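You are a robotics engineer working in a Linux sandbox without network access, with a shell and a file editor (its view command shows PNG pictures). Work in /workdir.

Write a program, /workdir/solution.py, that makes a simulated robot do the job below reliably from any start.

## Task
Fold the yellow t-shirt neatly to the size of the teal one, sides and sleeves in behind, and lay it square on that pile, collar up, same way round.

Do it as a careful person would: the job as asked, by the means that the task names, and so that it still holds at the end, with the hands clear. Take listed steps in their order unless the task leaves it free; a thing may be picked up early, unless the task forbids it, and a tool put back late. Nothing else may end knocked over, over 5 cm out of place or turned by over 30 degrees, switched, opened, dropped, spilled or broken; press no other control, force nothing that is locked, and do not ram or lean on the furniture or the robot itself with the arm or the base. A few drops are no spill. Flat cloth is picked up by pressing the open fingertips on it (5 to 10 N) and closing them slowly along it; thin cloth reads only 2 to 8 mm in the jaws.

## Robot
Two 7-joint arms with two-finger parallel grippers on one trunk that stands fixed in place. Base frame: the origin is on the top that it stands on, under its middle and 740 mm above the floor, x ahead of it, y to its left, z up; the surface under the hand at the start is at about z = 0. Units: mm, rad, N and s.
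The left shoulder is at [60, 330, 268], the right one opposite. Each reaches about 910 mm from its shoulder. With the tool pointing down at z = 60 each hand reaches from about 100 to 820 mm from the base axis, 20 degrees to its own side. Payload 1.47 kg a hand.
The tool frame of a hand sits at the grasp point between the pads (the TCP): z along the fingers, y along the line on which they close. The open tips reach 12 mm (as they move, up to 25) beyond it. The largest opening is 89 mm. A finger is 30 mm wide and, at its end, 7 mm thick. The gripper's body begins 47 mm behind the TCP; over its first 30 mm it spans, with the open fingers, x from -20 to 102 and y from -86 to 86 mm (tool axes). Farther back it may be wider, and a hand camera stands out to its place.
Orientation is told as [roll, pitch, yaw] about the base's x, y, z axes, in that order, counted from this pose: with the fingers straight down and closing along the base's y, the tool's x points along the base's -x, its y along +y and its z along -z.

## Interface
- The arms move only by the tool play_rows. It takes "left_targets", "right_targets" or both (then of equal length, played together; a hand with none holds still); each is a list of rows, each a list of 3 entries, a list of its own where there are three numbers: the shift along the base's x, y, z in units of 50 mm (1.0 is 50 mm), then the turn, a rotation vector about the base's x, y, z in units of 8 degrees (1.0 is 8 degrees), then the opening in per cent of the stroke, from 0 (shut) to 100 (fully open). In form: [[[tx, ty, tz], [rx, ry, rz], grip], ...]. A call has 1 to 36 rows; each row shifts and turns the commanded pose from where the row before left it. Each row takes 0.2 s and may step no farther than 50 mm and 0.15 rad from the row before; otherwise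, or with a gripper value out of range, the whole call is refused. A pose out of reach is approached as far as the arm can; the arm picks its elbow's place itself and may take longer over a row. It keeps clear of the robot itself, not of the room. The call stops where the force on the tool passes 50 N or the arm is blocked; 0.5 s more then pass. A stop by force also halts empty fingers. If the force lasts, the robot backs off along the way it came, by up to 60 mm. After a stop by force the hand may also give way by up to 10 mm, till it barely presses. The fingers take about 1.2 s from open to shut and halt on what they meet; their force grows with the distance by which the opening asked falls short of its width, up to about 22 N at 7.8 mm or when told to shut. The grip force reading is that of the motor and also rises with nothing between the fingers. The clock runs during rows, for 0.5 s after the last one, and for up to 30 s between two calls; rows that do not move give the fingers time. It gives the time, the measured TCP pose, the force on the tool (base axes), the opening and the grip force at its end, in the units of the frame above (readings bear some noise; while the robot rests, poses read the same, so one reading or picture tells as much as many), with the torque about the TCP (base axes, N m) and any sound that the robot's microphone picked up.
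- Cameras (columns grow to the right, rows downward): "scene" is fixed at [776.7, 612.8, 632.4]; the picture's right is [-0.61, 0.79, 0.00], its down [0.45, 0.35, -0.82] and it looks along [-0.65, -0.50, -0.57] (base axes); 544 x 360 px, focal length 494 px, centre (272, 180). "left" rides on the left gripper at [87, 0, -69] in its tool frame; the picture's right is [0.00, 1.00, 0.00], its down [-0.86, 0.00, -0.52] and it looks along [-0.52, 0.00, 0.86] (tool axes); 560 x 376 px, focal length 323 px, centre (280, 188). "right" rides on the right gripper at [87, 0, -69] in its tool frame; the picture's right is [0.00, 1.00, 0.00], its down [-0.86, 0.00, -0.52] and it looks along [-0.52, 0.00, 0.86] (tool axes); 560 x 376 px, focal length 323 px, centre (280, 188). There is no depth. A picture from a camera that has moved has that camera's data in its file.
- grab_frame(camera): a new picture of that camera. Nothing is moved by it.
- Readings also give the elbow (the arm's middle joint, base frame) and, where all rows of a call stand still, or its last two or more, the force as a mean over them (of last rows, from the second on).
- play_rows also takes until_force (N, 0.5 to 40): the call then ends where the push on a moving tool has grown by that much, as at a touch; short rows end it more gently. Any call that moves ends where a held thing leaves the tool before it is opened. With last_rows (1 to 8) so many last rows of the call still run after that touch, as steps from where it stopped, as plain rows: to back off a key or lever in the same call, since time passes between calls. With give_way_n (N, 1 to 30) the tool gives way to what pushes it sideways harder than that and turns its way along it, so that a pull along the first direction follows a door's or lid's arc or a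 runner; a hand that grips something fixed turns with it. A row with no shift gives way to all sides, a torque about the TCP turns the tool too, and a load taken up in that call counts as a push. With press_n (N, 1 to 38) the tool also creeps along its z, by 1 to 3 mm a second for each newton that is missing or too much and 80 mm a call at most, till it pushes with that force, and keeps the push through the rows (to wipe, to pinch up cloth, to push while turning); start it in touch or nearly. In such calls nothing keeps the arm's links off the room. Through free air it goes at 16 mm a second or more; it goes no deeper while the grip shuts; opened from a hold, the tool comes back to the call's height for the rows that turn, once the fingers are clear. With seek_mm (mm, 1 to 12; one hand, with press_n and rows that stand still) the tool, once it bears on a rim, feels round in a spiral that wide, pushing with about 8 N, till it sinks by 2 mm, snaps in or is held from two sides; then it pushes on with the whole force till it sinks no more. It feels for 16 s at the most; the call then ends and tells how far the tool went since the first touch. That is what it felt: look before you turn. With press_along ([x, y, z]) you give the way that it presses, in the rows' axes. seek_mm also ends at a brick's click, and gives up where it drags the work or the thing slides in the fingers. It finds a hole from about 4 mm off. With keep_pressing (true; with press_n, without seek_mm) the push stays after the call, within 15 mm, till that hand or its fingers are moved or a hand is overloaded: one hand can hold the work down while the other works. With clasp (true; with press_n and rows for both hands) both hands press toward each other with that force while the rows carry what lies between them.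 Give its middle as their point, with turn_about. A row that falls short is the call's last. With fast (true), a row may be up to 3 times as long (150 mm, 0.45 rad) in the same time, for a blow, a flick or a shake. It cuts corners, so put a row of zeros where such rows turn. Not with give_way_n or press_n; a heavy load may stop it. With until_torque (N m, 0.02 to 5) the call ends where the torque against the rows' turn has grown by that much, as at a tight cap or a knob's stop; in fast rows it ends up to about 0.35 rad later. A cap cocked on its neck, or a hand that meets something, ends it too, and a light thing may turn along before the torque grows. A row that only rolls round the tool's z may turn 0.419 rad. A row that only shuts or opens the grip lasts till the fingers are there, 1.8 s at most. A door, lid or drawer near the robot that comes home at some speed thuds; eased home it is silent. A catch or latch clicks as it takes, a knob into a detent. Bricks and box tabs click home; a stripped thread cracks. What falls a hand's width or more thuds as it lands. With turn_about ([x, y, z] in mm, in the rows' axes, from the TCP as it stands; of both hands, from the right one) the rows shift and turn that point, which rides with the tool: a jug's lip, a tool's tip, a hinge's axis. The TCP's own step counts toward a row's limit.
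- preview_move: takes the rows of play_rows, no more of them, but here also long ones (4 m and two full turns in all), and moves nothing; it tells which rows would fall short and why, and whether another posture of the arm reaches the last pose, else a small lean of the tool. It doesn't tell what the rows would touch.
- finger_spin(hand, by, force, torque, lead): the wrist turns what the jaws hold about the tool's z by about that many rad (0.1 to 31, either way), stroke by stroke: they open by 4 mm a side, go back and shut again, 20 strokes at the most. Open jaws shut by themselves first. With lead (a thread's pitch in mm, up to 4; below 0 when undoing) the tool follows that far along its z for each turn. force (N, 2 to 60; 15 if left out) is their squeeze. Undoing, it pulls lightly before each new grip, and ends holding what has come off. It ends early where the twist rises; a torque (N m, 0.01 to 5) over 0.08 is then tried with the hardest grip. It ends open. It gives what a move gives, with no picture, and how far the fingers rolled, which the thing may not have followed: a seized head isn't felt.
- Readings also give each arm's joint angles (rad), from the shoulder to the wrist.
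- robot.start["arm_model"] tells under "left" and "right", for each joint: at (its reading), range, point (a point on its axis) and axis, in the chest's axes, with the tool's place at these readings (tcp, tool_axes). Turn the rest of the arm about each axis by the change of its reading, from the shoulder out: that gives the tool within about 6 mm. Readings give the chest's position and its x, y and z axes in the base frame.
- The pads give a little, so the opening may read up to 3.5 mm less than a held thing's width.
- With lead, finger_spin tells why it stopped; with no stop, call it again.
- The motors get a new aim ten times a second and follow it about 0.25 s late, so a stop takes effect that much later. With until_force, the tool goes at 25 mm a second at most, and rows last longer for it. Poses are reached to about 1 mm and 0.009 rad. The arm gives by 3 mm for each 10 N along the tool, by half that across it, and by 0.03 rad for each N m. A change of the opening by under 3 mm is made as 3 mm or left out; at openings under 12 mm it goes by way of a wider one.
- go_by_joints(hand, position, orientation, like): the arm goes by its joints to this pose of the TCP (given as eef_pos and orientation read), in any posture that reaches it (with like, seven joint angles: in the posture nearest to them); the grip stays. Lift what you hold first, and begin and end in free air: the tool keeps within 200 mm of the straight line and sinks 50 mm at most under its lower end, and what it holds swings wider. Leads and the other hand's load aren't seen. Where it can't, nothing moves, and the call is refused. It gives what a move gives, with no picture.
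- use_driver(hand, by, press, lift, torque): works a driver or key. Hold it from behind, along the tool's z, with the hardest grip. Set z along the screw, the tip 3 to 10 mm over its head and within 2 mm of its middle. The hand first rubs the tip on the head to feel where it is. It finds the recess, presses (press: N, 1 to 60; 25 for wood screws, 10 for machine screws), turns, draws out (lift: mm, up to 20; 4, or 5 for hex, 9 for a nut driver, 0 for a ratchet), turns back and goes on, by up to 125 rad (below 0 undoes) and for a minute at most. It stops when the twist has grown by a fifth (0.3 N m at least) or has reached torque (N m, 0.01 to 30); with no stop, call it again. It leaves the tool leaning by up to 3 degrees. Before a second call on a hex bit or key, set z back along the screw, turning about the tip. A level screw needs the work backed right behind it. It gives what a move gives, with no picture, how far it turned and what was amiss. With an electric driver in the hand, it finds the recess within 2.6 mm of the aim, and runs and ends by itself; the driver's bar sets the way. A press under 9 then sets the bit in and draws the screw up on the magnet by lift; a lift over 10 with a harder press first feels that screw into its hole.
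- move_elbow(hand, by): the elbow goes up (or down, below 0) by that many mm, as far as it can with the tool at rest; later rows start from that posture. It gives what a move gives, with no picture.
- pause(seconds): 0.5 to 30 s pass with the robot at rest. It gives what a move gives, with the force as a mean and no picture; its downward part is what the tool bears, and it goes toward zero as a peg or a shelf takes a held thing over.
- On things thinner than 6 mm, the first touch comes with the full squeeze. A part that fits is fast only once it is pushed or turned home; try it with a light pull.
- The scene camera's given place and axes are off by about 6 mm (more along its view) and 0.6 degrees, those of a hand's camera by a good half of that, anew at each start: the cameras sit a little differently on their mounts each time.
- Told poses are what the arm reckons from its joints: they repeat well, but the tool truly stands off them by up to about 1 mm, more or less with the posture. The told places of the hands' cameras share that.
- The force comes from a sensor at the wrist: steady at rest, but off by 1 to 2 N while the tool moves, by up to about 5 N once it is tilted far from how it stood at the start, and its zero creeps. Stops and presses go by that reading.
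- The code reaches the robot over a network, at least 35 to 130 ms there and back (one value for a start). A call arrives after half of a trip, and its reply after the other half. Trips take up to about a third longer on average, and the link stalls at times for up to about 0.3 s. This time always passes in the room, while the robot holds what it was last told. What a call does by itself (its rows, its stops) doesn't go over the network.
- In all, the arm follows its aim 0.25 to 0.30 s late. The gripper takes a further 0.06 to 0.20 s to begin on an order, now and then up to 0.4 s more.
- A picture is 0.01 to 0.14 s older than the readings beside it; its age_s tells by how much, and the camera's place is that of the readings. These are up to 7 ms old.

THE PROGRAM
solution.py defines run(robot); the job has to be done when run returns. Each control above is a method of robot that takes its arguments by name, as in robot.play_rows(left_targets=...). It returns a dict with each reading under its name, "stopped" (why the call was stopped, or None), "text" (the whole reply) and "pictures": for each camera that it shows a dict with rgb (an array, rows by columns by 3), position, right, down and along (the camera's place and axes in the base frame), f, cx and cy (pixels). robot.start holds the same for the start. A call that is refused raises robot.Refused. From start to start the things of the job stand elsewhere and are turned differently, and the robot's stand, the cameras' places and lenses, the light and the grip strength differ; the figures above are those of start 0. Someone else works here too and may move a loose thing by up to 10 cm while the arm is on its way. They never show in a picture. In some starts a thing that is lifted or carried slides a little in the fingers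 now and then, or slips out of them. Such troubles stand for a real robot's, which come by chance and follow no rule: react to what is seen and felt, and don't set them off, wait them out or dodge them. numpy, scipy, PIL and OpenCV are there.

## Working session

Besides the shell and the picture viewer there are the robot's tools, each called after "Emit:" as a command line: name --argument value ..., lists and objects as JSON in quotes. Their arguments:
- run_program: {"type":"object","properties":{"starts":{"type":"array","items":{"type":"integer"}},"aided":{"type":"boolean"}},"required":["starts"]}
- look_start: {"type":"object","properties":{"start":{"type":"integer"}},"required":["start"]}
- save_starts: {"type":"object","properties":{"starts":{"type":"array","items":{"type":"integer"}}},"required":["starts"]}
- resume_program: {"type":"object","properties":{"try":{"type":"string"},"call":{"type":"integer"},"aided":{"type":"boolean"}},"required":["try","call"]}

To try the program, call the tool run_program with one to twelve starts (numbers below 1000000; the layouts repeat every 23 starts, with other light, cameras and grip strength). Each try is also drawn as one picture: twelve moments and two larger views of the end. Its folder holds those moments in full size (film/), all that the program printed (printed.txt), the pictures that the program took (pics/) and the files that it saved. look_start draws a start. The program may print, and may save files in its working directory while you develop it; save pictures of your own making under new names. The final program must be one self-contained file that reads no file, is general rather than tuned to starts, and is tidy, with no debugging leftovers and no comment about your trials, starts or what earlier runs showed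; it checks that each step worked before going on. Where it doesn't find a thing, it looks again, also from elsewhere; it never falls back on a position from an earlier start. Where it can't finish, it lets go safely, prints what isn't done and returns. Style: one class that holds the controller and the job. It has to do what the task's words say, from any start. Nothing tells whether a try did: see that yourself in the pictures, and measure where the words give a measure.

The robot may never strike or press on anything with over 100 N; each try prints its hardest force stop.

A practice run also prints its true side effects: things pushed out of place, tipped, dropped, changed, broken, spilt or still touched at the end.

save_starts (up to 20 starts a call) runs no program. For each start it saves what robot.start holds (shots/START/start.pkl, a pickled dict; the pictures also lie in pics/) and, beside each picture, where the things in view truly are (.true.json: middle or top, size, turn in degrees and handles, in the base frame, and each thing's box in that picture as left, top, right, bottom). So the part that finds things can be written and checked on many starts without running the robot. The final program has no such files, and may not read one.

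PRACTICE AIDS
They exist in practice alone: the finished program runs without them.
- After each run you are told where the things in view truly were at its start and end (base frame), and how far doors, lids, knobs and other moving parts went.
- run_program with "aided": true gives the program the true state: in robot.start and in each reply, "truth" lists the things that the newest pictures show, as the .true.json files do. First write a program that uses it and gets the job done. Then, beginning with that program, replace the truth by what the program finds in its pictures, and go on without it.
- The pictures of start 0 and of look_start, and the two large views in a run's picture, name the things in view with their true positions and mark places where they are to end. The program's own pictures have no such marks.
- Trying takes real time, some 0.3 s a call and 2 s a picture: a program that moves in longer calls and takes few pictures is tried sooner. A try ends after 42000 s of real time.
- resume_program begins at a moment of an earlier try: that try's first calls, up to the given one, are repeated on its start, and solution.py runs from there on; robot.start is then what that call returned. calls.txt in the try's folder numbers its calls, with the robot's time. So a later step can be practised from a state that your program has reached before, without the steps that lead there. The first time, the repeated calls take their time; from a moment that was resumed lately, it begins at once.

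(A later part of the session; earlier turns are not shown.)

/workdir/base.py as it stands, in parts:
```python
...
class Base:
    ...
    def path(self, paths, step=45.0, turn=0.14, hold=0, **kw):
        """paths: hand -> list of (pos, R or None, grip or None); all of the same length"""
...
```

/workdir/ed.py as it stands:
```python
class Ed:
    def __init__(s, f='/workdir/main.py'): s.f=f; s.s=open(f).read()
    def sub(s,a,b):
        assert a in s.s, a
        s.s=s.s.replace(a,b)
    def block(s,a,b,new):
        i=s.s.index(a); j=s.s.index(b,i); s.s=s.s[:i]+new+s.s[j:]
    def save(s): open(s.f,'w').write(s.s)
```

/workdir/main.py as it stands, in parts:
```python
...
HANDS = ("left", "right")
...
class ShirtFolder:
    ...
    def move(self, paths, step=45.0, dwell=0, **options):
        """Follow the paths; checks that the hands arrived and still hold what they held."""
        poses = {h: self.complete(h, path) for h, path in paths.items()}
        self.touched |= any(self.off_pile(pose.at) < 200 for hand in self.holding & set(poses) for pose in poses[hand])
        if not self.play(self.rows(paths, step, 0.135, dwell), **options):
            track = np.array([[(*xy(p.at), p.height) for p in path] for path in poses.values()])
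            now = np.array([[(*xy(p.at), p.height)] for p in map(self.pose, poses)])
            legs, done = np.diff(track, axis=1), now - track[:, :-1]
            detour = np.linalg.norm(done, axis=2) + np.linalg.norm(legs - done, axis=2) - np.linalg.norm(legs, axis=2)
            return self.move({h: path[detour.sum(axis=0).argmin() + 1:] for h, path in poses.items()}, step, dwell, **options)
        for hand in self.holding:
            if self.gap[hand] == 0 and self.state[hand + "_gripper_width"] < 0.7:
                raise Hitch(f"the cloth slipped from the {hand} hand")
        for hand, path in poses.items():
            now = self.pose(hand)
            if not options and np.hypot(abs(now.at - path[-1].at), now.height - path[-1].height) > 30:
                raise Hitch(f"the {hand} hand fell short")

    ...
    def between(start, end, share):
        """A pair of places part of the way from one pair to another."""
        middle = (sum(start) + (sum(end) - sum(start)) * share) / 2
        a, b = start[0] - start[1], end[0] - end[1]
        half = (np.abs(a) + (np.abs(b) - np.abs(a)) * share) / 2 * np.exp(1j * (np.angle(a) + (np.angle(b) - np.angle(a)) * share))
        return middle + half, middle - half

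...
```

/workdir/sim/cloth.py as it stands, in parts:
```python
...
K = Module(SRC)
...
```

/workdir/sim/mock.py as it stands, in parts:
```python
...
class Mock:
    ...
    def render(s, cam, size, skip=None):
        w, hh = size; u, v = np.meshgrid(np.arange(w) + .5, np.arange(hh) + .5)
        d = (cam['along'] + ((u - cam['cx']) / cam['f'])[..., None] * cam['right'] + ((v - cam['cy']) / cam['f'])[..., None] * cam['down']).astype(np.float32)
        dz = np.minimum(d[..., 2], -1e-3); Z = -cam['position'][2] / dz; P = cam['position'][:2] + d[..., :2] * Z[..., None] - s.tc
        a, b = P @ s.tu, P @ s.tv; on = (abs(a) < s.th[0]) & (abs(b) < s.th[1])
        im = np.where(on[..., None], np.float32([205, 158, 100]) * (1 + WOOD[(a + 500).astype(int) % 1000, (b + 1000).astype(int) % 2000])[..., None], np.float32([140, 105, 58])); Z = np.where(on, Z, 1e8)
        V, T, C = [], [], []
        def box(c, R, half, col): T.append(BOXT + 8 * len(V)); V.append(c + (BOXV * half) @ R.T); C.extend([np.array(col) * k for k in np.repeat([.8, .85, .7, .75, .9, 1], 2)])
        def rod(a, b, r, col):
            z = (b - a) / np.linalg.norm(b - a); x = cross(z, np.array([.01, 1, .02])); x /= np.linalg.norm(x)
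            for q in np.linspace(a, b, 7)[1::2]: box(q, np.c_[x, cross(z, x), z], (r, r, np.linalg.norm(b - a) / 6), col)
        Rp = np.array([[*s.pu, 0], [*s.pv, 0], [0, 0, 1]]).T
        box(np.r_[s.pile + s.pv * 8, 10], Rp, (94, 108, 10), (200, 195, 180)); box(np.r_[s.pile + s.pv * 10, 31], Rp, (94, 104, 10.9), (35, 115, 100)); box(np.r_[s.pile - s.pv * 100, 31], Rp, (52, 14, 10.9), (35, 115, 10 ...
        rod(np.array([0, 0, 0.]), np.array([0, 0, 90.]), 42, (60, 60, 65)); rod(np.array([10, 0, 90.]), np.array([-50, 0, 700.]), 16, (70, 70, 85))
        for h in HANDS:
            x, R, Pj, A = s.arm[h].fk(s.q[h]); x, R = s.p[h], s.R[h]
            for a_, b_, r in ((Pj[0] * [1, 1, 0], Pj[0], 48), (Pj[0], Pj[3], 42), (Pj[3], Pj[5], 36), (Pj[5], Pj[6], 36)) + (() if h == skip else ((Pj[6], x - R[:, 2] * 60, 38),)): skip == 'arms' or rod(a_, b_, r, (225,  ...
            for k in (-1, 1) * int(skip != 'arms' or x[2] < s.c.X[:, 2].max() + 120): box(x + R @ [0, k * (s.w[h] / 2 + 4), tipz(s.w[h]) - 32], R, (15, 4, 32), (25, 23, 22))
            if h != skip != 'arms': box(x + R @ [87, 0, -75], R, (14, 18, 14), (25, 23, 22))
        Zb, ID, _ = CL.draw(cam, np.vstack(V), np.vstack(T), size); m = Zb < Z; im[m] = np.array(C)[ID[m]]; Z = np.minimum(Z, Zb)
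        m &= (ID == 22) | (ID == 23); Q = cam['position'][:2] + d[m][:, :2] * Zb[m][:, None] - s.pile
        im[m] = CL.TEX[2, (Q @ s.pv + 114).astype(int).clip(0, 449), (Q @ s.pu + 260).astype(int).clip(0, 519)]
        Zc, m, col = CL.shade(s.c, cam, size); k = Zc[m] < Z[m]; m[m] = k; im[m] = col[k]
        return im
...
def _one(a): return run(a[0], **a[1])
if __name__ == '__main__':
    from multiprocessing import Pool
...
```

```bash
cd /workdir; cat > sim/ideal.py <<'E'
"""Mock without cloth physics: each pick-and-place gives its ideal result. Tests planning and job logic only."""
import mock, numpy as np, sys, cv2
from mock import HANDS
Base = mock.Mock
class Ideal(Base):
    miss = 0.0
    def __init__(s, *a, miss=0.0, noise=1.0, **k):
        s.grip = {}; s.top = 0; s.loaded = False; s.miss = miss; s.noise = noise; s.ops = ''; s.real = 0
        Base.__init__(s, *a, **k); s.c.step = lambda: None; s.awake = 0
        c = s.c; s.Z = c.X[:, 0] + 1j * c.X[:, 1]; s.H = c.X[:, 2].copy(); s.M = c.uv[:, 0] + 1j * c.uv[:, 1]; c.X[:, :2] += 1e5
    def under(s, h, tip): return []
    def tip(s, h): t = s.p[h] + s.R[h][:, 2] * 24; return complex(*t[:2]), t[2]
    def tick(s, kw):
        old = (complex(*s.pile), s.pyaw); w0 = dict(s.w); stop = Base.tick(s, kw); s.awake = 0
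        if s.loaded: s.Z = (s.Z - old[0]) * np.exp(1j * (s.pyaw - old[1])) + complex(*s.pile)
        elif old[0] != complex(*s.pile) and 'bump' not in s.warn:
            d = (s.Z - complex(*s.pile)) / np.exp(1j * s.pyaw)
            if ((abs(d.real) < 88) & (abs(d.imag) < 108)).any(): s.warn.append('bump')
        for h in HANDS:
            at, z = s.tip(h)
            if h not in s.grip and kw.get('press_n') and w0[h] > 0 == s.w[h] and np.abs(s.Z - at).min() < 18 and s.rng.random() >= s.miss:
                near = np.nonzero(np.abs(s.Z - at) < 45)[0]; k = near[np.argmax(np.abs(s.M[near] - 230j))]
                s.grip[h] = (at, k); s.top = 0; s.path = []
        if s.grip:
            s.top = max([s.top] + [s.tip(h)[1] for h in s.grip]); s.path.append(np.mean([s.tip(h)[0] for h in s.grip]))
            if len(s.grip) == 2 and s.top > 330:
                (a, i), (b, j) = s.grip['left'], s.grip['right']; d = s.p['left'] - s.p['right']
                F = max(np.linalg.norm(d) - abs(s.M[i] - s.M[j]) + 45, 0) * .35; d /= np.linalg.norm(d); s.force['left'] -= d * F; s.force['right'] += d * F
            if any(s.g[h] > 10 for h in s.grip): s.settle(); s.grip = {}
        return stop
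    def settle(s):
        n = lambda k: k * s.noise * complex(*s.rng.normal(0, 1, 2))
        a = np.array([g[0] for g in s.grip.values()]); K = [g[1] for g in s.grip.values()]; b = np.array([s.tip(h)[0] for h in s.grip])
        if s.top < 45: s.ops += 'x'; return
        P = np.array(s.path); far = np.nonzero(np.abs(P - P[-1]) > 60)[0]; way = P[-1] - P[far[-1]] if len(far) else 1; way /= abs(way); s.loaded = False
        if s.top < 190:
            s.ops += 'f'; m = (a + b) / 2; out = (a - b).mean(); line = m[1] - m[0] if len(m) == 2 else 1j * out; line /= abs(line); line *= -np.sign((out / line).imag) * -1
            w = (s.Z - m[0] - n(3)) / line; k = w.imag > 0; t = s.H.max(); s.Z = np.where(k, s.Z - 2j * w.imag * line, s.Z); s.H = np.where(k, 2 * t + 2 - s.H, s.H); s.H = 2 + (s.H - 2) * min(1, 20 / s.H.max())
        elif len(K) == 2 and s.top < 330:
            s.ops += 'S'; w = (s.Z - a.mean()) / (a[0] - a[1]) * abs(a[0] - a[1]); s.Z = b.mean() + n(3) + w.conj() * (b[0] - b[1]) / abs(b[0] - b[1]); s.H = 44 + s.H.max() - s.H; s.loaded = True
        elif len(K) == 1:
            s.ops += 'd'; ax = s.M[K[0]] - s.M.mean(); w = (s.M - s.M[K[0]]) / (ax / abs(ax)); w = -np.abs(w) * .95 + 1j * w.imag * .33 * s.rng.choice([-1, 1])
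            s.Z = b[0] + way * (w + 22); s.H = 4 + s.rng.uniform(0, 8, len(w))
        else:
            s.ops += 'L'; m = s.M[K]; w = (s.M - m.mean()) / (m[0] - m[1]) * abs(m[0] - m[1]); line = (b[0] - b[1]) / abs(b[0] - b[1]); fwd = np.sign((way / line).imag)
            v = w.imag * np.sign(w.imag.mean()); over = (v < 0) * s.rng.choice([-1, 1]) * 2.5
            s.Z = b.mean() + line * (w.real - 1j * fwd * (np.abs(v) - 15)) * np.exp(.02j * n(1).real) + n(4); s.H = 5 + over
    def reply(s, stop):
        r = Base.reply(s, stop)
        for h in s.grip: r[h + '_gripper_width'] = 3.0
        return r
    def shown(s, f, *a):
        c = s.c; c.X[:, 0], c.X[:, 1], c.X[:, 2] = s.Z.real, s.Z.imag, s.H
        try: return f(s, *a)
        finally: c.X[:, :2] += 1e5
    def render(s, *a): return s.shown(Base.render, *a)
    def verdict(s):
        ok, v = s.shown(Base.verdict); v['ops'] = s.ops; s.warn = [w for w in s.warn if w != 'joints']; return ok, v
mock.Mock = Ideal
if __name__ == '__main__':
    from multiprocessing import Pool
    cv2.setNumThreads(1); kw = eval('dict(' + (sys.argv[2] if len(sys.argv) > 2 else '') + ')'); kw['film'] = False
    with Pool(2) as p:
        for line in p.imap_unordered(mock._one, [(s, kw) for s in eval(sys.argv[1])]): print(line, flush=True)
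E
cat > mi.sh <<'E'
#!/bin/bash
export OMP_NUM_THREADS=1 OPENBLAS_NUM_THREADS=1
cat /workdir/main.py /workdir/devtail.py > /workdir/dev.py; cd /workdir/sim && python3 ideal.py "$@" 2>&1 | cut -c1-300
E
chmod +x mi.sh; timeout 500 ./mi.sh "[21,18]" ""; grep -v "#" /tmp/mock/start21/log.txt | cut -c1-200
```

```text
18 L18 FAIL t=374 act=0 prev=58 wall=20 {'off': [5, 0], 'edges': [-18.0, 7.0, -19.0, 5.0], 'neck': [-5, -8], 'top': 58, 'red': 1795, 'fill': 0.89, 'ops': 'dLLLfffS'} | The yellow shirt lies folded on the pile. | []
21 L21 FAIL t=1159 act=0 prev=190 wall=60 {'off': [7, 0], 'edges': [-319.0, -22.0, -11.0, 269.0], 'neck': [-381, 166], 'top': 5, 'red': 0, 'fill': 0.2, 'ops': 'dLLLLfffddLLLLLfffddLLLL'} | Not done: the yellow shirt does not lie folded on the pile. | ['bump']
  pile (463+265j) yaw 56 size (199+243j) true None
  edges [(-45, 538.0), (45, 682.0), (135, 278.0)]
  pile (463+265j) yaw 56 size (199+243j) true None
  legs (463+265j)/56 -> (320+500j)/50 cost 14 via left (320+500j)/50 0.1s
  legs (463+265j)/56 -> (300+500j)/130 cost 26 via left (458+275j)/125 0.1s
  legs (463+265j)/56 -> (300+500j)/-40 cost 21 via left (300+500j)/-40 0.1s
  legs (463+265j)/56 -> (300+480j)/30 cost 16 via left (300+480j)/30 0.1s
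  legs (463+265j)/56 -> (320+500j)/50 cost 14 via left (320+500j)/50 0.1s
  pile (324+493j) yaw 50 size (199+243j) true None
NOTE 1 spread score=-1716.0 hems=[0.0, 0.0] sleeves=[0.0, 0.0] front=0.0 misfit=inf ends=[] at (604-312j) 145
  took {'left': ((5+6j), 437, 34)}
  pile (324+493j) yaw 50 size (199+243j) true None
NOTE 2 drawn score=474.39 ends=[(684.65+106.04j), (224.67-10j)]
  plan span 444 cost 3 at (525-75j) way -40 side -1 swap False
  took {'left': ((-6+0j), 664, 34), 'right': ((5+6j), 360, 34)}
  pile (324+493j) yaw 50 size (199+243j) true None
NOTE 3 spread score=796.0 hems=[0.0, 1.0] sleeves=[1.0, 1.0] front=0.0 misfit=141.09 ends=[(672.9+101.3j), (377-251.3j)] at (265-31j) -2
  plan span 462 cost 10 at (555-60j) way -40 side -1 swap False
  took {'left': ((-5+5j), 348, 34), 'right': ((5-6j), 311, 34)}
  pile (324+493j) yaw 50 size (199+243j) true None
NOTE 4 spread score=968.0 hems=[1.0, 1.0] sleeves=[1.0, 1.0] front=1.0 misfit=81.66 ends=[(699.9+112.8j), (410-232.7j)] at (659-127j) 142
  plan span 282 cost 48 at (315+120j) way 110 side 1 swap True
  took {'left': ((-6+4j), 361, 34), 'right': ((6+5j), 382, 34)}
  pile (324+493j) yaw 50 size (199+243j) true None
NOTE 5 spread score=1480.0 hems=[1.0, 1.0] sleeves=[1.0, 1.0] front=1.0 misfit=3.84 ends=[(447.6+168.2j), (182.5+71.7j)] at (459-271j) 110
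  plan span 282 cost 87 at (600+120j) way 30 side -1 swap False
  took {'left': ((6-5j), 426, 34), 'right': ((-5+2j), 426, 34)}
  pile (324+493j) yaw 50 size (199+243j) true None
NOTE 6 spread score=1600.0 hems=[1.0, 1.0] sleeves=[1.0, 1.0] front=0.0 misfit=2.87 ends=[(529.5+242.2j), (670.58-2.2j)] at (243-90j) 30
  took {'left': ((-1-9j), 705, 20), 'right': ((2-12j), 413, 28)}
  pile (324+493j) yaw 50 size (199+243j) true None
NOTE 7 fold folds=[1.0] misfit=2.91 box=[347.52, 438.44] at (244-89j) 31
  took {'left': ((-4+9j), 459, 20), 'right': ((-5+11j), 534, 28)}
  pile (324+493j) yaw 50 size (199+243j) true None
NOTE 8 fold folds=[1.0, -1.0] misfit=5.14 box=[200.21, 438.3] at (244-89j) 31
  took {'left': ((-9-4j), 536, 24), 'right': ((-12-3j), 718, 24)}
  pile (324+493j) yaw 50 size (199+243j) true None
NOTE 9 fold folds=[1.0, -1.0, 0.0] misfit=7.94 box=[202.97, 245.4] at (230-93j) 30
  legs (324+493j)/50 -> (360+260j)/-90 cost 29 via left (354+324j)/50 0.1s
  legs (324+493j)/50 -> (400+280j)/-110 cost 30 via left (393+305j)/50 0.1s
  legs (324+493j)/50 -> (460+280j)/-100 cost 30 via left (442+291j)/50 0.1s
  legs (324+493j)/50 -> (480+260j)/-120 cost 32 via left (462+256j)/50 0.1s
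  legs (324+493j)/50 -> (360+260j)/-90 cost 29 via left (354+324j)/50 0.1s
  pile (353+330j) yaw 50 size (199+243j) true None
  legs (353+330j)/50 -> (360+260j)/-90 cost 20 via left (360+260j)/-90 0.1s
  pile (368+275j) yaw -83 size (199+243j) true None
  legs (368+275j)/-83 -> (360+260j)/-90 cost 9 via left (360+260j)/-90 0.1s
  pile (360+261j) yaw -89 size (199+243j) true None
  legs (360+261j)/-89 -> (360+260j)/-90 cost 8 via left (360+260j)/-90 0.1s
  legs (360+261j)/-89 -> (400+280j)/-110 cost 10 via left (400+280j)/-110 0.1s
  legs (360+261j)/-89 -> (460+280j)/-100 cost 11 via left (460+280j)/-100 0.1s
  legs (360+261j)/-89 -> (480+260j)/-120 cost 13 via left (480+260j)/-120 0.1s
  legs (360+261j)/-89 -> (360+260j)/-90 cost 8 via left (360+260j)/-90 0.1s
  pile (359+260j) yaw -90 size (199+243j) true None
NOTE 10 hitch the pile cannot be reached 
  pile (359+260j) yaw -90 size (199+243j) true None
NOTE 11 fold folds=[1.0, -1.0, 0.0] misfit=7.92 box=[203.63, 245.59] at (230-93j) 30
NOTE 12 hitch the pile cannot be reached 
  pile (359+260j) yaw -90 size (199+243j) true None
NOTE 13 fold folds=[1.0, -1.0, 0.0] misfit=8.11 box=[203.14, 246.47] at (230-93j) 30
NOTE 14 hitch the pile cannot be reached 
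  pile (359+260j) yaw -90 size (199+243j) true None
NOTE 15 fold folds=[1.0, -1.0, 0.0] misfit=8.16 box=[203.77, 246.45] at (230-92j) 30
  legs (359+260j)/-90 -> (320+500j)/50 cost 30 via left (342+278j)/-21 0.1s
  legs (359+260j)/-90 -> (300+500j)/130 cost 30 via left (345+324j)/-124 0.1s
  legs (359+260j)/-90 -> (300+500j)/-40 cost 17 via left (300+500j)/-40 0.1s
  legs (359+260j)/-90 -> (300+480j)/30 cost 28 via left (353+284j)/-21 0.1s
  legs (359+260j)/-90 -> (320+500j)/50 cost 30 via left (342+278j)/-21 0.1s
  pile (351+276j) yaw -25 size (199+243j) true None
  legs (351+276j)/-25 -> (320+500j)/50 cost 19 via left (320+500j)/50 0.1s
  pile (335+493j) yaw 46 size (199+243j) true None
NOTE 16 spread score=-1404.0 hems=[0.0, 0.0] sleeves=[0.0, 0.0] front=0.0 misfit=inf ends=[] at (542-301j) 121
  took {'left': ((6-6j), 398, 34)}
  pile (335+493j) yaw 46 size (199+243j) true None
NOTE 17 drawn score=415.55 ends=[(684.39+106.56j), (293.33-34j)]
  took {'right': ((7+4j), 377, 34)}
  pile (335+494j) yaw 46 size (199+243j) true None
NOTE 18 drawn score=478.5 ends=[(353.71-278.86j), (311.48+197.78j)]
  plan span 449 cost 4 at (525-75j) way -40 side -1 swap False
  took {'left': ((1-6j), 284, 34), 'right': ((4+6j), 298, 34)}
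  pile (335+494j) yaw 46 size (199+243j) true None
NOTE 19 spread score=812.0 hems=[0.0, 1.0] sleeves=[1.0, 1.0] front=0.0 misfit=139.79 ends=[(674.2+102.9j), (375.7-252.9j)] at (272-13j) -3
  plan span 461 cost 10 at (555-60j) way -40 side -1 swap False
  took {'left': ((-6+5j), 350, 34), 'right': ((6-6j), 318, 34)}
  pile (335+493j) yaw 46 size (199+243j) true None
NOTE 20 spread score=968.0 hems=[1.0, 1.0] sleeves=[1.0, 1.0] front=0.0 misfit=84.07 ends=[(699.7+112.5j), (410.2-232.5j)] at (659-133j) 141
  plan span 282 cost 30 at (195+0j) way 180 side 1 swap False
  took {'left': ((-6+4j), 369, 34), 'right': ((6+5j), 386, 34)}
  pile (335+493j) yaw 46 size (199+243j) true None
NOTE 21 spread score=1552.0 hems=[1.0, 1.0] sleeves=[1.0, 0.0] front=1.0 misfit=3.12 ends=[(195+141.1j), (195.1-141.1j)] at (627-9j) 178
  plan span 282 cost 48 at (315+120j) way 110 side 1 swap True
  took {'left': ((-2+4j), 218, 34), 'right': ((8-1j), 218, 34)}
  pile (335+494j) yaw 46 size (199+243j) true None
NOTE 22 spread score=1448.0 hems=[1.0, 1.0] sleeves=[1.0, 1.0] front=1.0 misfit=4.31 ends=[(447.6+168.2j), (182.4+71.7j)] at (461-274j) 111
  plan span 282 cost 113 at (585+75j) way 30 side -1 swap False
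  took {'left': ((6-5j), 417, 34), 'right': ((-5+3j), 414, 34)}
  pile (335+493j) yaw 46 size (199+243j) true None
NOTE 23 spread score=1564.0 hems=[1.0, 1.0] sleeves=[1.0, 1.0] front=0.0 misfit=3.88 ends=[(514.4+197.2j), (655.5-47.2j)] at (216-142j) 31
  took {'left': ((2+11j), 709, 20), 'right': ((7+3j), 379, 28)}
  pile (335+494j) yaw 46 size (199+243j) true None
NOTE 24 fold folds=[1.0] misfit=4.3 box=[348.47, 434.94] at (218-144j) 31
  took {'left': ((-2-8j), 441, 20), 'right': ((-6+1j), 476, 28)}
  pile (335+493j) yaw 46 size (199+243j) true None
NOTE 25 fold folds=[1.0, -1.0] misfit=4.32 box=[206.29, 439.35] at (234-136j) 32
  took {'left': ((-9-4j), 531, 24), 'right': ((-12-3j), 686, 24)}
  pile (335+493j) yaw 46 size (199+243j) true None
NOTE 26 fold folds=[1.0, -1.0, 0.0] misfit=5.91 box=[208.29, 245.4] at (220-140j) 31
  legs (335+493j)/46 -> (380+240j)/-90 cost 29 via left (353+323j)/46 0.1s
  legs (335+493j)/46 -> (440+240j)/-100 cost 30 via left (438+283j)/46 0.1s
  legs (335+493j)/46 -> (520+200j)/-120 cost 33 via left (455+247j)/46 0.1s
  legs (335+493j)/46 -> (400+280j)/-110 cost 30 via left (390+301j)/46 0.1s
  legs (335+493j)/46 -> (380+240j)/-90 cost 29 via left (353+323j)/46 0.1s
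  pile (352+328j) yaw 46 size (199+243j) true None
  legs (352+328j)/46 -> (380+240j)/-90 cost 20 via left (380+240j)/-90 0.1s
  pile (387+256j) yaw -83 size (199+243j) true None
  legs (387+256j)/-83 -> (380+240j)/-90 cost 9 via left (380+240j)/-90 0.1s
  pile (380+241j) yaw -89 size (199+243j) true None
  legs (380+241j)/-89 -> (380+240j)/-90 cost 8 via left (380+240j)/-90 0.1s
  legs (380+241j)/-89 -> (440+240j)/-100 cost 10 via left (440+240j)/-100 0.1s
  legs (380+241j)/-89 -> (520+200j)/-120 cost 13 via left (520+200j)/-120 0.1s
  legs (380+241j)/-89 -> (400+280j)/-110 cost 10 via left (400+280j)/-110 0.1s
  legs (380+241j)/-89 -> (380+240j)/-90 cost 8 via left (380+240j)/-90 0.1s
  pile (380+240j) yaw -90 size (199+243j) true None
NOTE 27 hitch the pile cannot be reached 
  pile (380+240j) yaw -90 size (199+243j) true None
NOTE 28 fold folds=[1.0, -1.0, 0.0] misfit=5.59 box=[207.94, 244.91] at (220-140j) 31
NOTE 29 hitch the pile cannot be reached 
  pile (380+240j) yaw -90 size (199+243j) true None
NOTE 30 fold folds=[1.0, -1.0, 0.0] misfit=5.49 box=[208.14, 245.15] at (220-140j) 31
NOTE 31 hitch the pile cannot be reached 
  pile (380+240j) yaw -90 size (199+243j) true None
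NOTE 32 fold folds=[1.0, -1.0, 0.0] misfit=5.57 box=[207.9, 244.96] at (220-140j) 31
  legs (380+240j)/-90 -> (320+500j)/50 cost 30 via left (378+250j)/13 0.1s
  legs (380+240j)/-90 -> (300+500j)/130 cost 30 via left (365+304j)/-124 0.1s
  legs (380+240j)/-90 -> (300+500j)/-40 cost 17 via left (300+500j)/-40 0.1s
  legs (380+240j)/-90 -> (300+480j)/30 cost 29 via left (377+251j)/-21 0.1s
  legs (380+240j)/-90 -> (320+500j)/50 cost 30 via left (378+250j)/13 0.1s
  pile (391+251j) yaw 7 size (199+243j) true None
  legs (391+251j)/7 -> (320+500j)/50 cost 16 via left (320+500j)/50 0.1s
  pile (330+491j) yaw 48 size (199+243j) true None
NOTE 33 spread score=-1212.0 hems=[0.0, 0.0] sleeves=[0.0, 0.0] front=0.0 misfit=inf ends=[] at (533-342j) 121
  took {'left': ((6+5j), 605, 34)}
  pile (330+491j) yaw 48 size (199+243j) true None
NOTE 34 drawn score=416.76 ends=[(684.01+107.31j), (292.67-36j)]
  took {'right': ((8+2j), 375, 34)}
  pile (330+491j) yaw 48 size (199+243j) true None
NOTE 35 drawn score=480.45 ends=[(418.74+248.42j), (289.08-214.21j)]
  plan span 450 cost 2 at (525-75j) way -40 side -1 swap False
  took {'left': ((3-6j), 368, 34), 'right': ((4+6j), 257, 34)}
  pile (330+491j) yaw 48 size (199+243j) true None
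NOTE 36 spread score=812.0 hems=[1.0, 0.0] sleeves=[1.0, 1.0] front=0.0 misfit=141.54 ends=[(674.9+103.6j), (375-253.7j)] at (446+184j) -78
  plan span 463 cost 11 at (555-60j) way -40 side -1 swap False
  took {'left': ((-7-2j), 682, 34), 'right': ((6+6j), 392, 34)}
  pile (330+491j) yaw 48 size (199+243j) true None
NOTE 37 spread score=968.0 hems=[1.0, 1.0] sleeves=[1.0, 1.0] front=1.0 misfit=86.3 ends=[(699.9+112.8j), (410-232.7j)] at (661-134j) 141
  plan span 282 cost 48 at (315+120j) way 110 side 1 swap True
  took {'left': ((-6+5j), 370, 34), 'right': ((7+4j), 385, 34)}
  pile (330+491j) yaw 48 size (199+243j) true None
NOTE 38 spread score=1472.0 hems=[1.0, 1.0] sleeves=[1.0, 1.0] front=1.0 misfit=3.91 ends=[(447.6+168.2j), (182.5+71.7j)] at (446-280j) 109
  plan span 282 cost 117 at (645+120j) way 30 side -1 swap False
  took {'left': ((7-4j), 424, 34), 'right': ((-5+2j), 421, 34)}
  legs (330+491j)/48 -> (463+265j)/56 cost 36 via left (463+265j)/56 0.1s
  pile (459+271j) yaw 56 size (199+243j) true None
```

```bash
cd /workdir; awk '/^NOTE 9 /{f=1} /^NOTE 11 /{exit} f' /tmp/mock/start21/log.txt | grep -i "preview" | cut -c1-220 | head; python3 - <<'E'
from ed import Ed
e=Ed()
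e.sub('''        a, b = start[0] - start[1], end[0] - end[1]
        half = (np.abs(a) + (np.abs(b) - np.abs(a)) * share) / 2 * np.exp(''','''        a, b = (start[0] - start[1]) / 1j, (end[0] - end[1]) / 1j
        half = (np.abs(a) + (np.abs(b) - np.abs(a)) * share) * 0.5j * np.exp(''')
e.save()
m=Ed('/workdir/sim/mock.py')
m.sub("Rp, (94, 104, 10.9), (35, 115, 100)); box(np.r_[s.pile - s.pv * 100, 31], Rp, (52, 14, 10.9)","Rp, (89, 97, 10.9), (35, 115, 100)); box(np.r_[s.pile - s.pv * 93, 31], Rp, (52, 14, 10.9)")
m.save()
E
timeout 570 ./mi.sh "range(23)" ""
```

```text
  #248 preview stack/stack/plan_stack/plan_take/approach/feasible: would fall short: row 6 (the arm would meet the other arm)
  #260 preview stack/stack/plan_stack/plan_take/approach/feasible: would fall short: row 6 (the arm would meet the other arm)
0 L0 OK   t=395 act=0 prev=59 wall=20 {'off': [5, 1], 'edges': [-13.0, 7.0, -17.0, -3.0], 'neck': [-10, -5], 'top': 58, 'red': 1800, 'fill': 0.89, 'ops': 'dLLLLfffS'} | The yellow shirt lies folded on the pile. | []
1 L1 OK   t=516 act=0 prev=129 wall=31 {'off': [4, -1], 'edges': [-8.0, -2.0, -8.0, -0.0], 'neck': [-5, 3], 'top': 58, 'red': 1800, 'fill': 0.91, 'ops': 'dLdLLLLfffS'} | The yellow shirt lies folded on the pile. | ['bump', "216 left: the arm would meet the robot's body [129.  71.  31.] [ 291. -371. 
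3 L3 OK   t=452 act=0 prev=82 wall=25 {'off': [5, 0], 'edges': [-9.0, 5.0, -13.0, 0.0], 'neck': [-1, -3], 'top': 58, 'red': 1803, 'fill': 0.91, 'ops': 'dLLLfffS'} | The yellow shirt lies folded on the pile. | []
2 L2 OK   t=1153 act=0 prev=199 wall=58 {'off': [7, 0], 'edges': [-0.0, 10.0, -23.0, -6.0], 'neck': [-5, -11], 'top': 58, 'red': 1800, 'fill': 0.88, 'ops': 'ddLLLfffddLLLfffSdLLLfffS'} | The yellow shirt lies folded on the pile. | []
4 L4 OK   t=808 act=0 prev=139 wall=40 {'off': [5, 1], 'edges': [-8.0, 13.0, -4.0, 4.0], 'neck': [20, 9], 'top': 58, 'red': 1799, 'fill': 0.88, 'ops': 'dLLLfffddLLLfffS'} | The yellow shirt lies folded on the pile. | []
5 L5 OK   t=445 act=0 prev=67 wall=26 {'off': [5, 1], 'edges': [-11.0, 8.0, -5.0, 6.0], 'neck': [-19, 9], 'top': 58, 'red': 1796, 'fill': 0.86, 'ops': 'ddLLLLfffS'} | The yellow shirt lies folded on the pile. | []
6 L6 FAIL t=511 act=0 prev=167 wall=29 {'off': [0, 0], 'edges': [-913.0, -611.0, -396.0, -183.0], 'neck': [-739, -133], 'top': 5, 'red': 0, 'fill': 0.0, 'ops': 'ddLdLLdLdLL'} | Not done: the yellow shirt does not lie folded on the pile. | ["442 left: the arm would meet the robot's body [315. 225.  3
7 L7 FAIL t=1030 act=0 prev=169 wall=54 {'off': [9, 1], 'edges': [-258.0, 34.0, 179.0, 384.0], 'neck': [103, 410], 'top': 7, 'red': 0, 'fill': 0.09, 'ops': 'dLLLLLLLdLLLLLfxxxxxxxxxxxxxxx'} | Not done: the yellow shirt does not lie folded on the pile. | ['554 left: stretched or joint at its end [1.1
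8 L8 FAIL t=816 act=0 prev=157 wall=39 {'off': [163, 34], 'edges': [-2.0, 4.0, -9.0, 3.0], 'neck': [-5, 1], 'top': 58, 'red': 1799, 'fill': 0.91, 'ops': 'ddLLLfffS'} | Not done: the pile is not back in its place. | ['211 left: stretched or joint at its end [1.15, -0.52, 0.07, 3.16, 0.08, 0.48, 1.93]
10 L10 OK   t=421 act=0 prev=71 wall=24 {'off': [3, 0], 'edges': [-5.0, 7.0, -7.0, -2.0], 'neck': [-2, 4], 'top': 58, 'red': 1798, 'fill': 0.9, 'ops': 'dLLLLfffS'} | The yellow shirt lies folded on the pile. | ['365 the force on the right tool passed 50 N', '366 the force on the left tool passed 50 
9 L9 OK   t=948 act=0 prev=183 wall=48 {'off': [8, -1], 'edges': [-4.0, 3.0, 1.0, 7.0], 'neck': [-7, 11], 'top': 58, 'red': 1802, 'fill': 0.91, 'ops': 'ddLLLLfffddLLLLLfffS'} | The yellow shirt lies folded on the pile. | []
11 L11 OK   t=417 act=0 prev=61 wall=25 {'off': [1, 0], 'edges': [-10.0, 6.0, -7.0, -2.0], 'neck': [3, 4], 'top': 58, 'red': 1800, 'fill': 0.9, 'ops': 'ddLLLLfffS'} | The yellow shirt lies folded on the pile. | []
12 L12 OK   t=447 act=0 prev=79 wall=25 {'off': [3, 0], 'edges': [-4.0, 15.0, -3.0, 10.0], 'neck': [16, 10], 'top': 58, 'red': 1797, 'fill': 0.87, 'ops': 'dLLLfffS'} | The yellow shirt lies folded on the pile. | ["61 left: the arm would meet the robot's body [148.  86.  22.] [ 259. -567.  324.]", '1
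14 L14 OK   t=420 act=0 prev=66 wall=25 {'off': [3, 0], 'edges': [-15.0, -2.0, -18.0, -13.0], 'neck': [-23, -6], 'top': 58, 'red': 1798, 'fill': 0.88, 'ops': 'ddLLLLfffS'} | The yellow shirt lies folded on the pile. | []
13 L13 FAIL t=1049 act=0 prev=176 wall=56 {'off': [330, 59], 'edges': [-19.0, -0.0, -7.0, 1.0], 'neck': [-4, 5], 'top': 58, 'red': 1798, 'fill': 0.89, 'ops': 'dLLLfffddLLLfffddLLLfffS'} | Not done: the pile is not back in its place. | ['bump']
15 L15 OK   t=425 act=0 prev=79 wall=22 {'off': [5, 0], 'edges': [-7.0, 2.0, -7.0, 3.0], 'neck': [-2, 3], 'top': 58, 'red': 1800, 'fill': 0.9, 'ops': 'dLLLLfffS'} | The yellow shirt lies folded on the pile. | ['190 left: stretched or joint at its end [1.15, -0.52, 0.07, 3.16, 0.08, 0.48, -1.21] shor
16 L16 OK   t=429 act=0 prev=68 wall=21 {'off': [4, 1], 'edges': [-5.0, 6.0, -7.0, 4.0], 'neck': [-3, 3], 'top': 58, 'red': 1802, 'fill': 0.91, 'ops': 'ddLLLfffS'} | The yellow shirt lies folded on the pile. | ['385 the force on the right tool passed 50 N', '385 the force on the left tool passed 50 
18 L18 OK   t=432 act=0 prev=67 wall=20 {'off': [8, -3], 'edges': [-15.0, -2.0, -9.0, 0.0], 'neck': [-7, 1], 'top': 58, 'red': 1793, 'fill': 0.9, 'ops': 'dLLLfffS'} | The yellow shirt lies folded on the pile. | ['bump']
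19 L19 OK   t=416 act=0 prev=64 wall=21 {'off': [9, 0], 'edges': [-1.0, 13.0, -8.0, 7.0], 'neck': [13, 6], 'top': 58, 'red': 1797, 'fill': 0.88, 'ops': 'ddLLLfffS'} | The yellow shirt lies folded on the pile. | []
17 L17 OK   t=1052 act=0 prev=215 wall=54 {'off': [4, 0], 'edges': [-5.0, 8.0, -12.0, -6.0], 'neck': [-11, 1], 'top': 58, 'red': 1798, 'fill': 0.89, 'ops': 'ddLLLfffddLLLdLLLLLfffS'} | The yellow shirt lies folded on the pile. | ['596 left: stretched or joint at its end [1.15, -0.52, 0.08, 3.16, 0.0
20 L20 OK   t=411 act=0 prev=63 wall=20 {'off': [5, 0], 'edges': [-2.0, 7.0, -4.0, 1.0], 'neck': [1, 6], 'top': 58, 'red': 1793, 'fill': 0.91, 'ops': 'ddLLLfffS'} | The yellow shirt lies folded on the pile. | ['bump']
21 L21 OK   t=402 act=0 prev=61 wall=23 {'off': [14, 3], 'edges': [-1.0, 16.0, -5.0, 7.0], 'neck': [21, 8], 'top': 58, 'red': 1799, 'fill': 0.88, 'ops': 'dLLLLfffS'} | The yellow shirt lies folded on the pile. | []
22 L22 OK   t=662 act=0 prev=148 wall=35 {'off': [5, 0], 'edges': [-7.0, 3.0, -9.0, -6.0], 'neck': [1, 2], 'top': 58, 'red': 1798, 'fill': 0.91, 'ops': 'ddLdLdLLLLfffS'} | The yellow shirt lies folded on the pile. | ['bump', '395 left: stretched or joint at its end [1.15, -0.51, 0.08, 3.16, 0.09, 0.
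```

```bash
cd /workdir
sed -i 's/| cut -c1-300$/| cut -c1-${W:-300}/' mi.sh
for s in 2 4 9 13 17 8 7 6 22 1 12 10 16 15; do echo "== $s"; grep -h "^NOTE.*hitch\|^NOTE.*pile\|Error\|STOP" /tmp/mock/start$s/log.txt | sed 's/^NOTE [0-9]* //' | cut -c1-230 | uniq -c | head -7; done
```

```text
== 2
      1   #131 [9|198.2] <genexpr>/lay_out/lay_out n=1 L[245, 230, 439] F[0, -3, 0] w3.0/20 R[245, -230, 439] F[0, 3, 0] w3.0/20 STOP stopped in row 1 (right hand): the force on the tool changed by as much as asked
      3 hitch the pile cannot be reached 
      1   #387 [26|556.9] <genexpr>/lay_out/lay_out n=1 L[245, 229, 439] F[0, -3, 0] w3.0/20 R[245, -229, 439] F[0, 3, 0] w3.0/20 STOP stopped in row 1 (right hand): the force on the tool changed by as much as asked
      1 pile low=[-2.13, -22.3] high=[8.71, -19.19] printed=(7.01+39.27j) size=(199.69+229.5j) turn=1.45 fill=0.91 at (459+181j) -10
      1   #625 [40|878.7] <genexpr>/lay_out/lay_out n=1 L[245, 229, 439] F[0, -3, 0] w3.0/20 R[245, -229, 439] F[0, 3, 0] w3.0/20 STOP stopped in row 1 (right hand): the force on the tool changed by as much as asked
      1 pile low=[-4.45, -20.37] high=[-0.49, -6.99] printed=(-1.6+40.27j) size=(192.02+239.8j) turn=2.0 fill=0.91 at (464+190j) -10
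== 4
      1   #108 [8|155.4] <genexpr>/lay_out/lay_out n=1 L[126, 83, 439] F[1, -2, 0] w3.0/20 R[355, -313, 439] F[-1, 2, 0] w3.0/20 STOP stopped in row 1 (right hand): the force on the tool changed by as much as asked
      3 hitch the pile cannot be reached 
      1   #361 [26|526.5] <genexpr>/lay_out/lay_out n=1 L[771, 104, 434] F[-1, -2, 0] w3.0/20 R[555, -300, 439] F[1, 2, 0] w3.0/20 STOP stopped in row 1 (right hand): the force on the tool changed by as much as asked
      1 pile low=[-13.05, -2.08] high=[3.05, 3.64] printed=(-9.9+60.33j) size=(203.89+231.33j) turn=-1.11 fill=0.92 at (372+240j) -179
== 9
      1   #117 [7|169.2] <genexpr>/lay_out/lay_out n=1 L[434, 341, 439] F[-2, -2, 0] w3.0/20 R[140, -11, 439] F[2, 2, 0] w3.0/20 STOP stopped in row 1 (right hand): the force on the tool changed by as much as asked
      3 hitch the pile cannot be reached 
      1   #414 [26|593.4] <genexpr>/lay_out/lay_out n=1 L[426, 347, 439] F[-2, -2, 0] w3.0/20 R[132, -4, 439] F[2, 2, 0] w3.0/20 STOP stopped in row 1 (right hand): the force on the tool changed by as much as asked
      1 pile low=[-1.45, 1.7] high=[3.1, 3.34] printed=(6.01+62.29j) size=(191.93+229.44j) turn=0.68 fill=0.95 at (456+225j) -2
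== 13
      1   #80 [6|111.0] <genexpr>/lay_out/lay_out n=1 L[732, 224, 436] F[-1, -2, 0] w3.0/20 R[585, -210, 439] F[1, 2, 0] w3.0/20 STOP stopped in row 1 (right hand): the force on the tool changed by as much as asked
      3 hitch the pile cannot be reached 
      1   #341 [27|483.6] <genexpr>/lay_out/lay_out n=1 L[427, 377, 439] F[-2, -2, 0] w3.0/20 R[132, 26, 439] F[2, 2, 0] w3.0/20 STOP stopped in row 1 (right hand): the force on the tool changed by as much as asked
      3 hitch the pile cannot be reached 
      1   #601 [46|851.3] <genexpr>/lay_out/lay_out n=1 L[427, 377, 439] F[-2, -2, 0] w3.0/20 R[132, 26, 439] F[2, 2, 0] w3.0/20 STOP stopped in row 1 (right hand): the force on the tool changed by as much as asked
== 17
      1   #117 [9|177.3] <genexpr>/lay_out/lay_out n=1 L[786, 135, 433] F[-2, -2, 0] w3.0/20 R[502, -225, 439] F[2, 2, 0] w3.0/20 STOP stopped in row 1 (right hand): the force on the tool changed by as much as asked
      3 hitch the pile cannot be reached 
      1   #389 [28|555.4] <genexpr>/lay_out/lay_out n=1 L[412, 407, 439] F[-2, -2, 0] w3.0/20 R[117, 56, 439] F[2, 2, 0] w3.0/20 STOP stopped in row 1 (right hand): the force on the tool changed by as much as asked
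      1   #415 [30|597.0] lay_out/release/release n=5 L[150, 141, 32] F[0, 0, 0] w30.0/0 R[150, -141, 32] F[0, 0, 0] w30.0/0 STOP blocked: left: stretched or joint at its end [1.15, -0.52, 0.08, 3.16, 0.08, 0.48, 1.93] short by 12 mm
      1 hitch blocked: left: stretched or joint at its end [1.15, -0.52, 0.08, 3.16, 0.08, 0.48, 1.93] short by 12 mm 
      1   #538 [37|715.6] <genexpr>/lay_out/lay_out n=1 L[412, 407, 439] F[-2, -2, 0] w3.0/20 R[117, 56, 439] F[2, 2, 0] w3.0/20 STOP stopped in row 1 (right hand): the force on the tool changed by as much as asked
      1   #610 [43|831.8] lay_out/release/release n=5 L[150, 141, 32] F[0, 0, 0] w30.0/0 R[150, -141, 32] F[0, 0, 0] w30.0/0 STOP blocked: left: stretched or joint at its end [1.16, -0.52, 0.07, 3.16, 0.07, 0.48, -1.21] short by 12 mm
== 8
      1   #117 [9|172.1] <genexpr>/lay_out/lay_out n=1 L[412, 407, 439] F[-2, -2, 0] w3.0/20 R[117, 56, 439] F[2, 2, 0] w3.0/20 STOP stopped in row 1 (right hand): the force on the tool changed by as much as asked
      1   #143 [11|211.5] lay_out/release/release n=5 L[150, 141, 32] F[0, 0, 0] w30.0/0 R[150, -141, 32] F[0, 0, 0] w30.0/0 STOP blocked: left: stretched or joint at its end [1.15, -0.52, 0.07, 3.16, 0.08, 0.48, 1.93] short by 12 mm
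      1 hitch blocked: left: stretched or joint at its end [1.15, -0.52, 0.07, 3.16, 0.08, 0.48, 1.93] short by 12 mm 
      1 pile low=[-0.51, -7.4] high=[-1.01, 3.87] printed=(2.93+52.79j) size=(186.35+238.34j) turn=0.11 fill=0.95 at (438+249j) -3
      1   #285 [20|395.5] slide/push_pile/push_pile n=28 L[318, 165, 19] F[0, 0, 0] w89.0/0 R[532, 34, 28] F[0, 0, 0] w89.0/0 STOP blocked: left: stretched or joint at its end [-0.67, 0.1, 1.13, 2.7, -3.05, 0.04, 2.89] short by 4 mm
      1 hitch blocked: left: stretched or joint at its end [-0.67, 0.1, 1.13, 2.7, -3.05, 0.04, 2.89] short by 4 mm 
      1   #302 [21|417.0] slide/push_pile/push_pile n=22 L[290, 178, 89] F[0, 0, 0] w89.0/0 R[558, 23, 87] F[0, 0, 0] w89.0/0 STOP blocked: left: stretched or joint at its end [0.54, -0.5, 0.12, 3.16, 0.13, 0.17, -0.01] short by 6 mm
== 7
      1   #97 [7|139.4] <genexpr>/lay_out/lay_out n=1 L[735, 73, 435] F[-2, -2, 0] w3.0/20 R[392, -231, 439] F[2, 2, 0] w3.0/20 STOP stopped in row 1 (right hand): the force on the tool changed by as much as asked
      1   #308 [22|440.8] <genexpr>/lay_out/lay_out n=1 L[473, 363, 509] F[2, -2, 0] w3.0/20 R[651, 123, 501] F[-2, 2, 0] w3.0/20 STOP stopped in row 1 (right hand): the force on the tool changed by as much as asked
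      1   #332 [25|477.6] <genexpr>/lay_out/lay_out n=1 L[735, 73, 435] F[-2, -2, 0] w3.0/20 R[392, -231, 439] F[2, 2, 0] w3.0/20 STOP stopped in row 1 (right hand): the force on the tool changed by as much as asked
      1   #381 [29|554.3] lay_out/release/release n=5 L[150, 141, 32] F[0, 0, 0] w30.0/0 R[150, -141, 32] F[0, 0, 0] w30.0/0 STOP blocked: left: stretched or joint at its end [1.16, -0.52, 0.07, 3.16, 0.08, 0.48, -1.21] short by 13 mm
      1 hitch blocked: left: stretched or joint at its end [1.16, -0.52, 0.07, 3.16, 0.08, 0.48, -1.21] short by 13 mm 
== 6
      1   #186 [13|233.3] <genexpr>/lay_out/lay_out n=1 L[-199, 337, 439] F[2, -2, 0] w3.0/20 R[152, 42, 439] F[-2, 2, 0] w3.0/20 STOP stopped in row 1 (right hand): the force on the tool changed by as much as asked
      1   #373 [26|436.4] <genexpr>/lay_out/lay_out n=1 L[-55, 229, 509] F[0, -3, 0] w3.0/20 R[-55, -230, 509] F[0, 3, 0] w3.0/20 STOP stopped in row 1 (right hand): the force on the tool changed by as much as asked
      1   #378 [26|442.5] lay_out/release/release n=5 L[315, 226, 31] F[0, 0, 0] w30.0/0 R[315, -225, 31] F[0, 0, 0] w30.0/0 STOP blocked: left: the arm would meet the robot's body
      1 hitch blocked: left: the arm would meet the robot's body 
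      1   #381 [27|445.2] let_go/park n=3 L[315, 226, 31] F[0, 0, 0] w45.0/0 R[315, -225, 31] F[0, 0, 0] w45.0/0 STOP blocked: left: the arm would meet the robot's body
      1   #383 [27|445.8] top_shirt/fly/park n=3 L[315, 226, 31] F[0, 0, 0] w45.0/0 R[315, -225, 31] F[0, 0, 0] w45.0/0 STOP blocked: left: the arm would meet the robot's body
      1 hitch blocked: left: the arm would meet the robot's body 
== 22
      1   #304 [18|391.6] <genexpr>/lay_out/lay_out n=1 L[617, 150, 507] F[0, -3, 0] w3.0/20 R[617, -150, 507] F[0, 3, 0] w3.0/20 STOP stopped in row 1 (right hand): the force on the tool changed by as much as asked
      1   #306 [19|396.0] <genexpr>/lay_out/lay_out n=20 L[160, 143, 46] F[0, 0, 0] w3.0/20 R[160, -143, 46] F[0, 0, 0] w3.0/20 STOP blocked: left: stretched or joint at its end [1.15, -0.51, 0.08, 3.16, 0.09, 0.47, -1.22] short by 17 mm
      1 hitch blocked: left: stretched or joint at its end [1.15, -0.51, 0.08, 3.16, 0.09, 0.47, -1.22] short by 17 mm 
      1   #355 [22|473.1] lay_out/release/release n=5 L[150, 141, 32] F[0, 0, 0] w30.0/0 R[150, -141, 32] F[0, 0, 0] w30.0/0 STOP blocked: left: stretched or joint at its end [1.15, -0.52, 0.07, 3.16, 0.07, 0.48, 1.93] short by 13 mm
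      1 hitch blocked: left: stretched or joint at its end [1.15, -0.52, 0.07, 3.16, 0.07, 0.48, 1.93] short by 13 mm 
      1 pile low=[0.0, -10.56] high=[8.0, -3.0] printed=(2.63+53.84j) size=(195.42+232.1j) turn=-0.77 fill=0.94 at (394-230j) 0
== 1
      1   #174 [10|216.4] lay_out/release/release n=5 L[129, 71, 31] F[0, 0, 0] w30.0/0 R[291, -372, 31] F[0, 0, 0] w30.0/0 STOP blocked: left: the arm would meet the robot's body
      1 hitch blocked: left: the arm would meet the robot's body 
      1   #212 [13|255.3] <genexpr>/lay_out/lay_out n=1 L[659, 150, 506] F[0, -3, 0] w3.0/20 R[659, -150, 506] F[0, 3, 0] w3.0/20 STOP stopped in row 1 (right hand): the force on the tool changed by as much as asked
      1   #217 [13|261.6] lay_out/release/release n=5 L[165, 143, 32] F[0, 0, 0] w30.0/0 R[165, -143, 32] F[0, 0, 0] w30.0/0 STOP blocked: right: stretched or joint at its end [1.08, -0.49, 0.07, 3.16, 0.07, 0.47, -1.28] short by 3 mm
      1 hitch blocked: right: stretched or joint at its end [1.08, -0.49, 0.07, 3.16, 0.07, 0.47, -1.28] short by 3 mm 
      1   #265 [17|340.6] lay_out/release/release n=5 L[150, 141, 32] F[0, 0, 0] w30.0/0 R[150, -141, 32] F[0, 0, 0] w30.0/0 STOP blocked: left: stretched or joint at its end [1.15, -0.52, 0.07, 3.16, 0.08, 0.48, 1.93] short by 13 mm
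      1 hitch blocked: left: stretched or joint at its end [1.15, -0.52, 0.07, 3.16, 0.08, 0.48, 1.93] short by 13 mm 
== 12
      1   #45 [3|61.9] <genexpr>/draw_out/take/take/pinch n=9 L[148, 85, 22] F[0, 0, 7] w7.1/0 STOP blocked: left: the arm would meet the robot's body
      1   #99 [7|141.4] <genexpr>/lay_out/lay_out n=1 L[463, 371, 439] F[-2, -2, 0] w3.0/20 R[111, 76, 439] F[2, 2, 0] w3.0/20 STOP stopped in row 1 (right hand): the force on the tool changed by as much as asked
      1   #128 [9|184.7] lay_out/release/release n=5 L[150, 141, 32] F[0, 0, 0] w30.0/0 R[150, -141, 32] F[0, 0, 0] w30.0/0 STOP blocked: left: stretched or joint at its end [1.15, -0.52, 0.07, 3.16, 0.08, 0.49, 1.93] short by 13 mm
      1 hitch blocked: left: stretched or joint at its end [1.15, -0.52, 0.07, 3.16, 0.08, 0.49, 1.93] short by 13 mm 
      1   #174 [13|244.1] flip/take/take n=4 L[459, -190, 55] F[0, 0, 0] w42.0/0 R[173, -158, 55] F[0, 0, 0] w34.0/0 STOP blocked: right: stretched or joint at its end [0.93, -0.56, 0.11, 3.16, 0.11, 0.54, 0.94] short by 6 mm
      1 hitch blocked: right: stretched or joint at its end [0.93, -0.56, 0.11, 3.16, 0.11, 0.54, 0.94] short by 6 mm 
      1   #193 [15|270.2] flip/take/take n=4 L[459, -188, 55] F[0, 0, 0] w47.0/0 R[171, -156, 55] F[0, 0, 0] w39.0/0 STOP blocked: right: stretched or joint at its end [0.94, -0.56, 0.11, 3.16, 0.11, 0.53, 0.95] short by 3 mm
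== 10
      1   #80 [6|111.6] <genexpr>/lay_out/lay_out n=1 L[747, 254, 436] F[-1, -3, 0] w3.0/20 R[599, -180, 439] F[1, 3, 0] w3.0/20 STOP stopped in row 1 (right hand): the force on the tool changed by as much as asked
      1 pile low=[-3.58, -5.2] high=[4.26, -2.91] printed=(-1.5+55.39j) size=(193.51+228.1j) turn=1.57 fill=0.94 at (467+228j) -2
      1   #255 [18|365.7] slide/push_pile/push_pile n=25 L[447, 197, 35] F[0, 0, 81] w89.0/0 R[398, -5, 34] F[0, 0, 0] w89.0/0 STOP the force on the right tool passed 50 N
      1 hitch the force on the right tool passed 50 N 
      1   #256 [18|366.3] let_go n=3 L[447, 197, 50] F[0, 0, 62] w50.5/0 R[398, -5, 49] F[0, 0, 0] w50.5/0 STOP the force on the left tool passed 50 N
      1   #257 [18|366.8] let_go n=3 L[447, 197, 64] F[0, 0, 16] w45.0/0 R[398, -5, 64] F[0, 0, 0] w45.0/0 STOP the force on the left tool passed 50 N
== 16
      1   #117 [8|169.4] <genexpr>/lay_out/lay_out n=1 L[728, 332, 437] F[0, -3, 0] w3.0/20 R[652, -120, 438] F[0, 3, 0] w3.0/20 STOP stopped in row 1 (right hand): the force on the tool changed by as much as asked
      1 pile low=[-1.73, -7.02] high=[4.19, 3.05] printed=(1.67+54.5j) size=(193.69+238.61j) turn=-0.41 fill=0.94 at (456+228j) -2
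      1   #268 [19|385.2] slide/push_pile/push_pile n=22 L[476, 180, 35] F[0, 0, 80] w89.0/0 R[366, 4, 34] F[0, 0, 0] w89.0/0 STOP the force on the right tool passed 50 N
      1 hitch the force on the right tool passed 50 N 
      1   #269 [19|385.7] let_go n=3 L[476, 180, 50] F[0, 0, 62] w50.5/0 R[366, 4, 49] F[0, 0, 0] w50.5/0 STOP the force on the left tool passed 50 N
      1   #270 [19|386.2] let_go n=3 L[476, 180, 65] F[0, 0, 15] w45.0/0 R[366, 4, 64] F[0, 0, 0] w45.0/0 STOP the force on the left tool passed 50 N
== 15
      1   #80 [6|115.1] <genexpr>/lay_out/lay_out n=1 L[767, 247, 435] F[-1, -2, 0] w3.0/20 R[548, -156, 439] F[1, 2, 0] w3.0/20 STOP stopped in row 1 (right hand): the force on the tool changed by as much as asked
      1   #127 [10|190.4] lay_out/release/release n=5 L[150, 141, 32] F[0, 0, 0] w30.0/0 R[150, -141, 32] F[0, 0, 0] w30.0/0 STOP blocked: left: stretched or joint at its end [1.15, -0.52, 0.07, 3.16, 0.08, 0.48, -1.21] short by 13 mm
      1 hitch blocked: left: stretched or joint at its end [1.15, -0.52, 0.07, 3.16, 0.08, 0.48, -1.21] short by 13 mm 
      1 pile low=[-1.24, -5.54] high=[4.93, -1.28] printed=(5.13+54.61j) size=(189.42+231.42j) turn=-1.46 fill=0.95 at (464+231j) -2
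      1   #264 [19|371.7] slide/push_pile/push_pile n=22 L[446, 198, 35] F[0, 0, 81] w89.0/0 R[397, -4, 34] F[0, 0, 0] w89.0/0 STOP the force on the left tool passed 50 N
      1 hitch the force on the left tool passed 50 N 
      1   #265 [19|372.2] let_go n=3 L[446, 198, 50] F[0, 0, 62] w50.5/0 R[397, -4, 49] F[0, 0, 0] w50.5/0 STOP the force on the left tool passed 50 N
```

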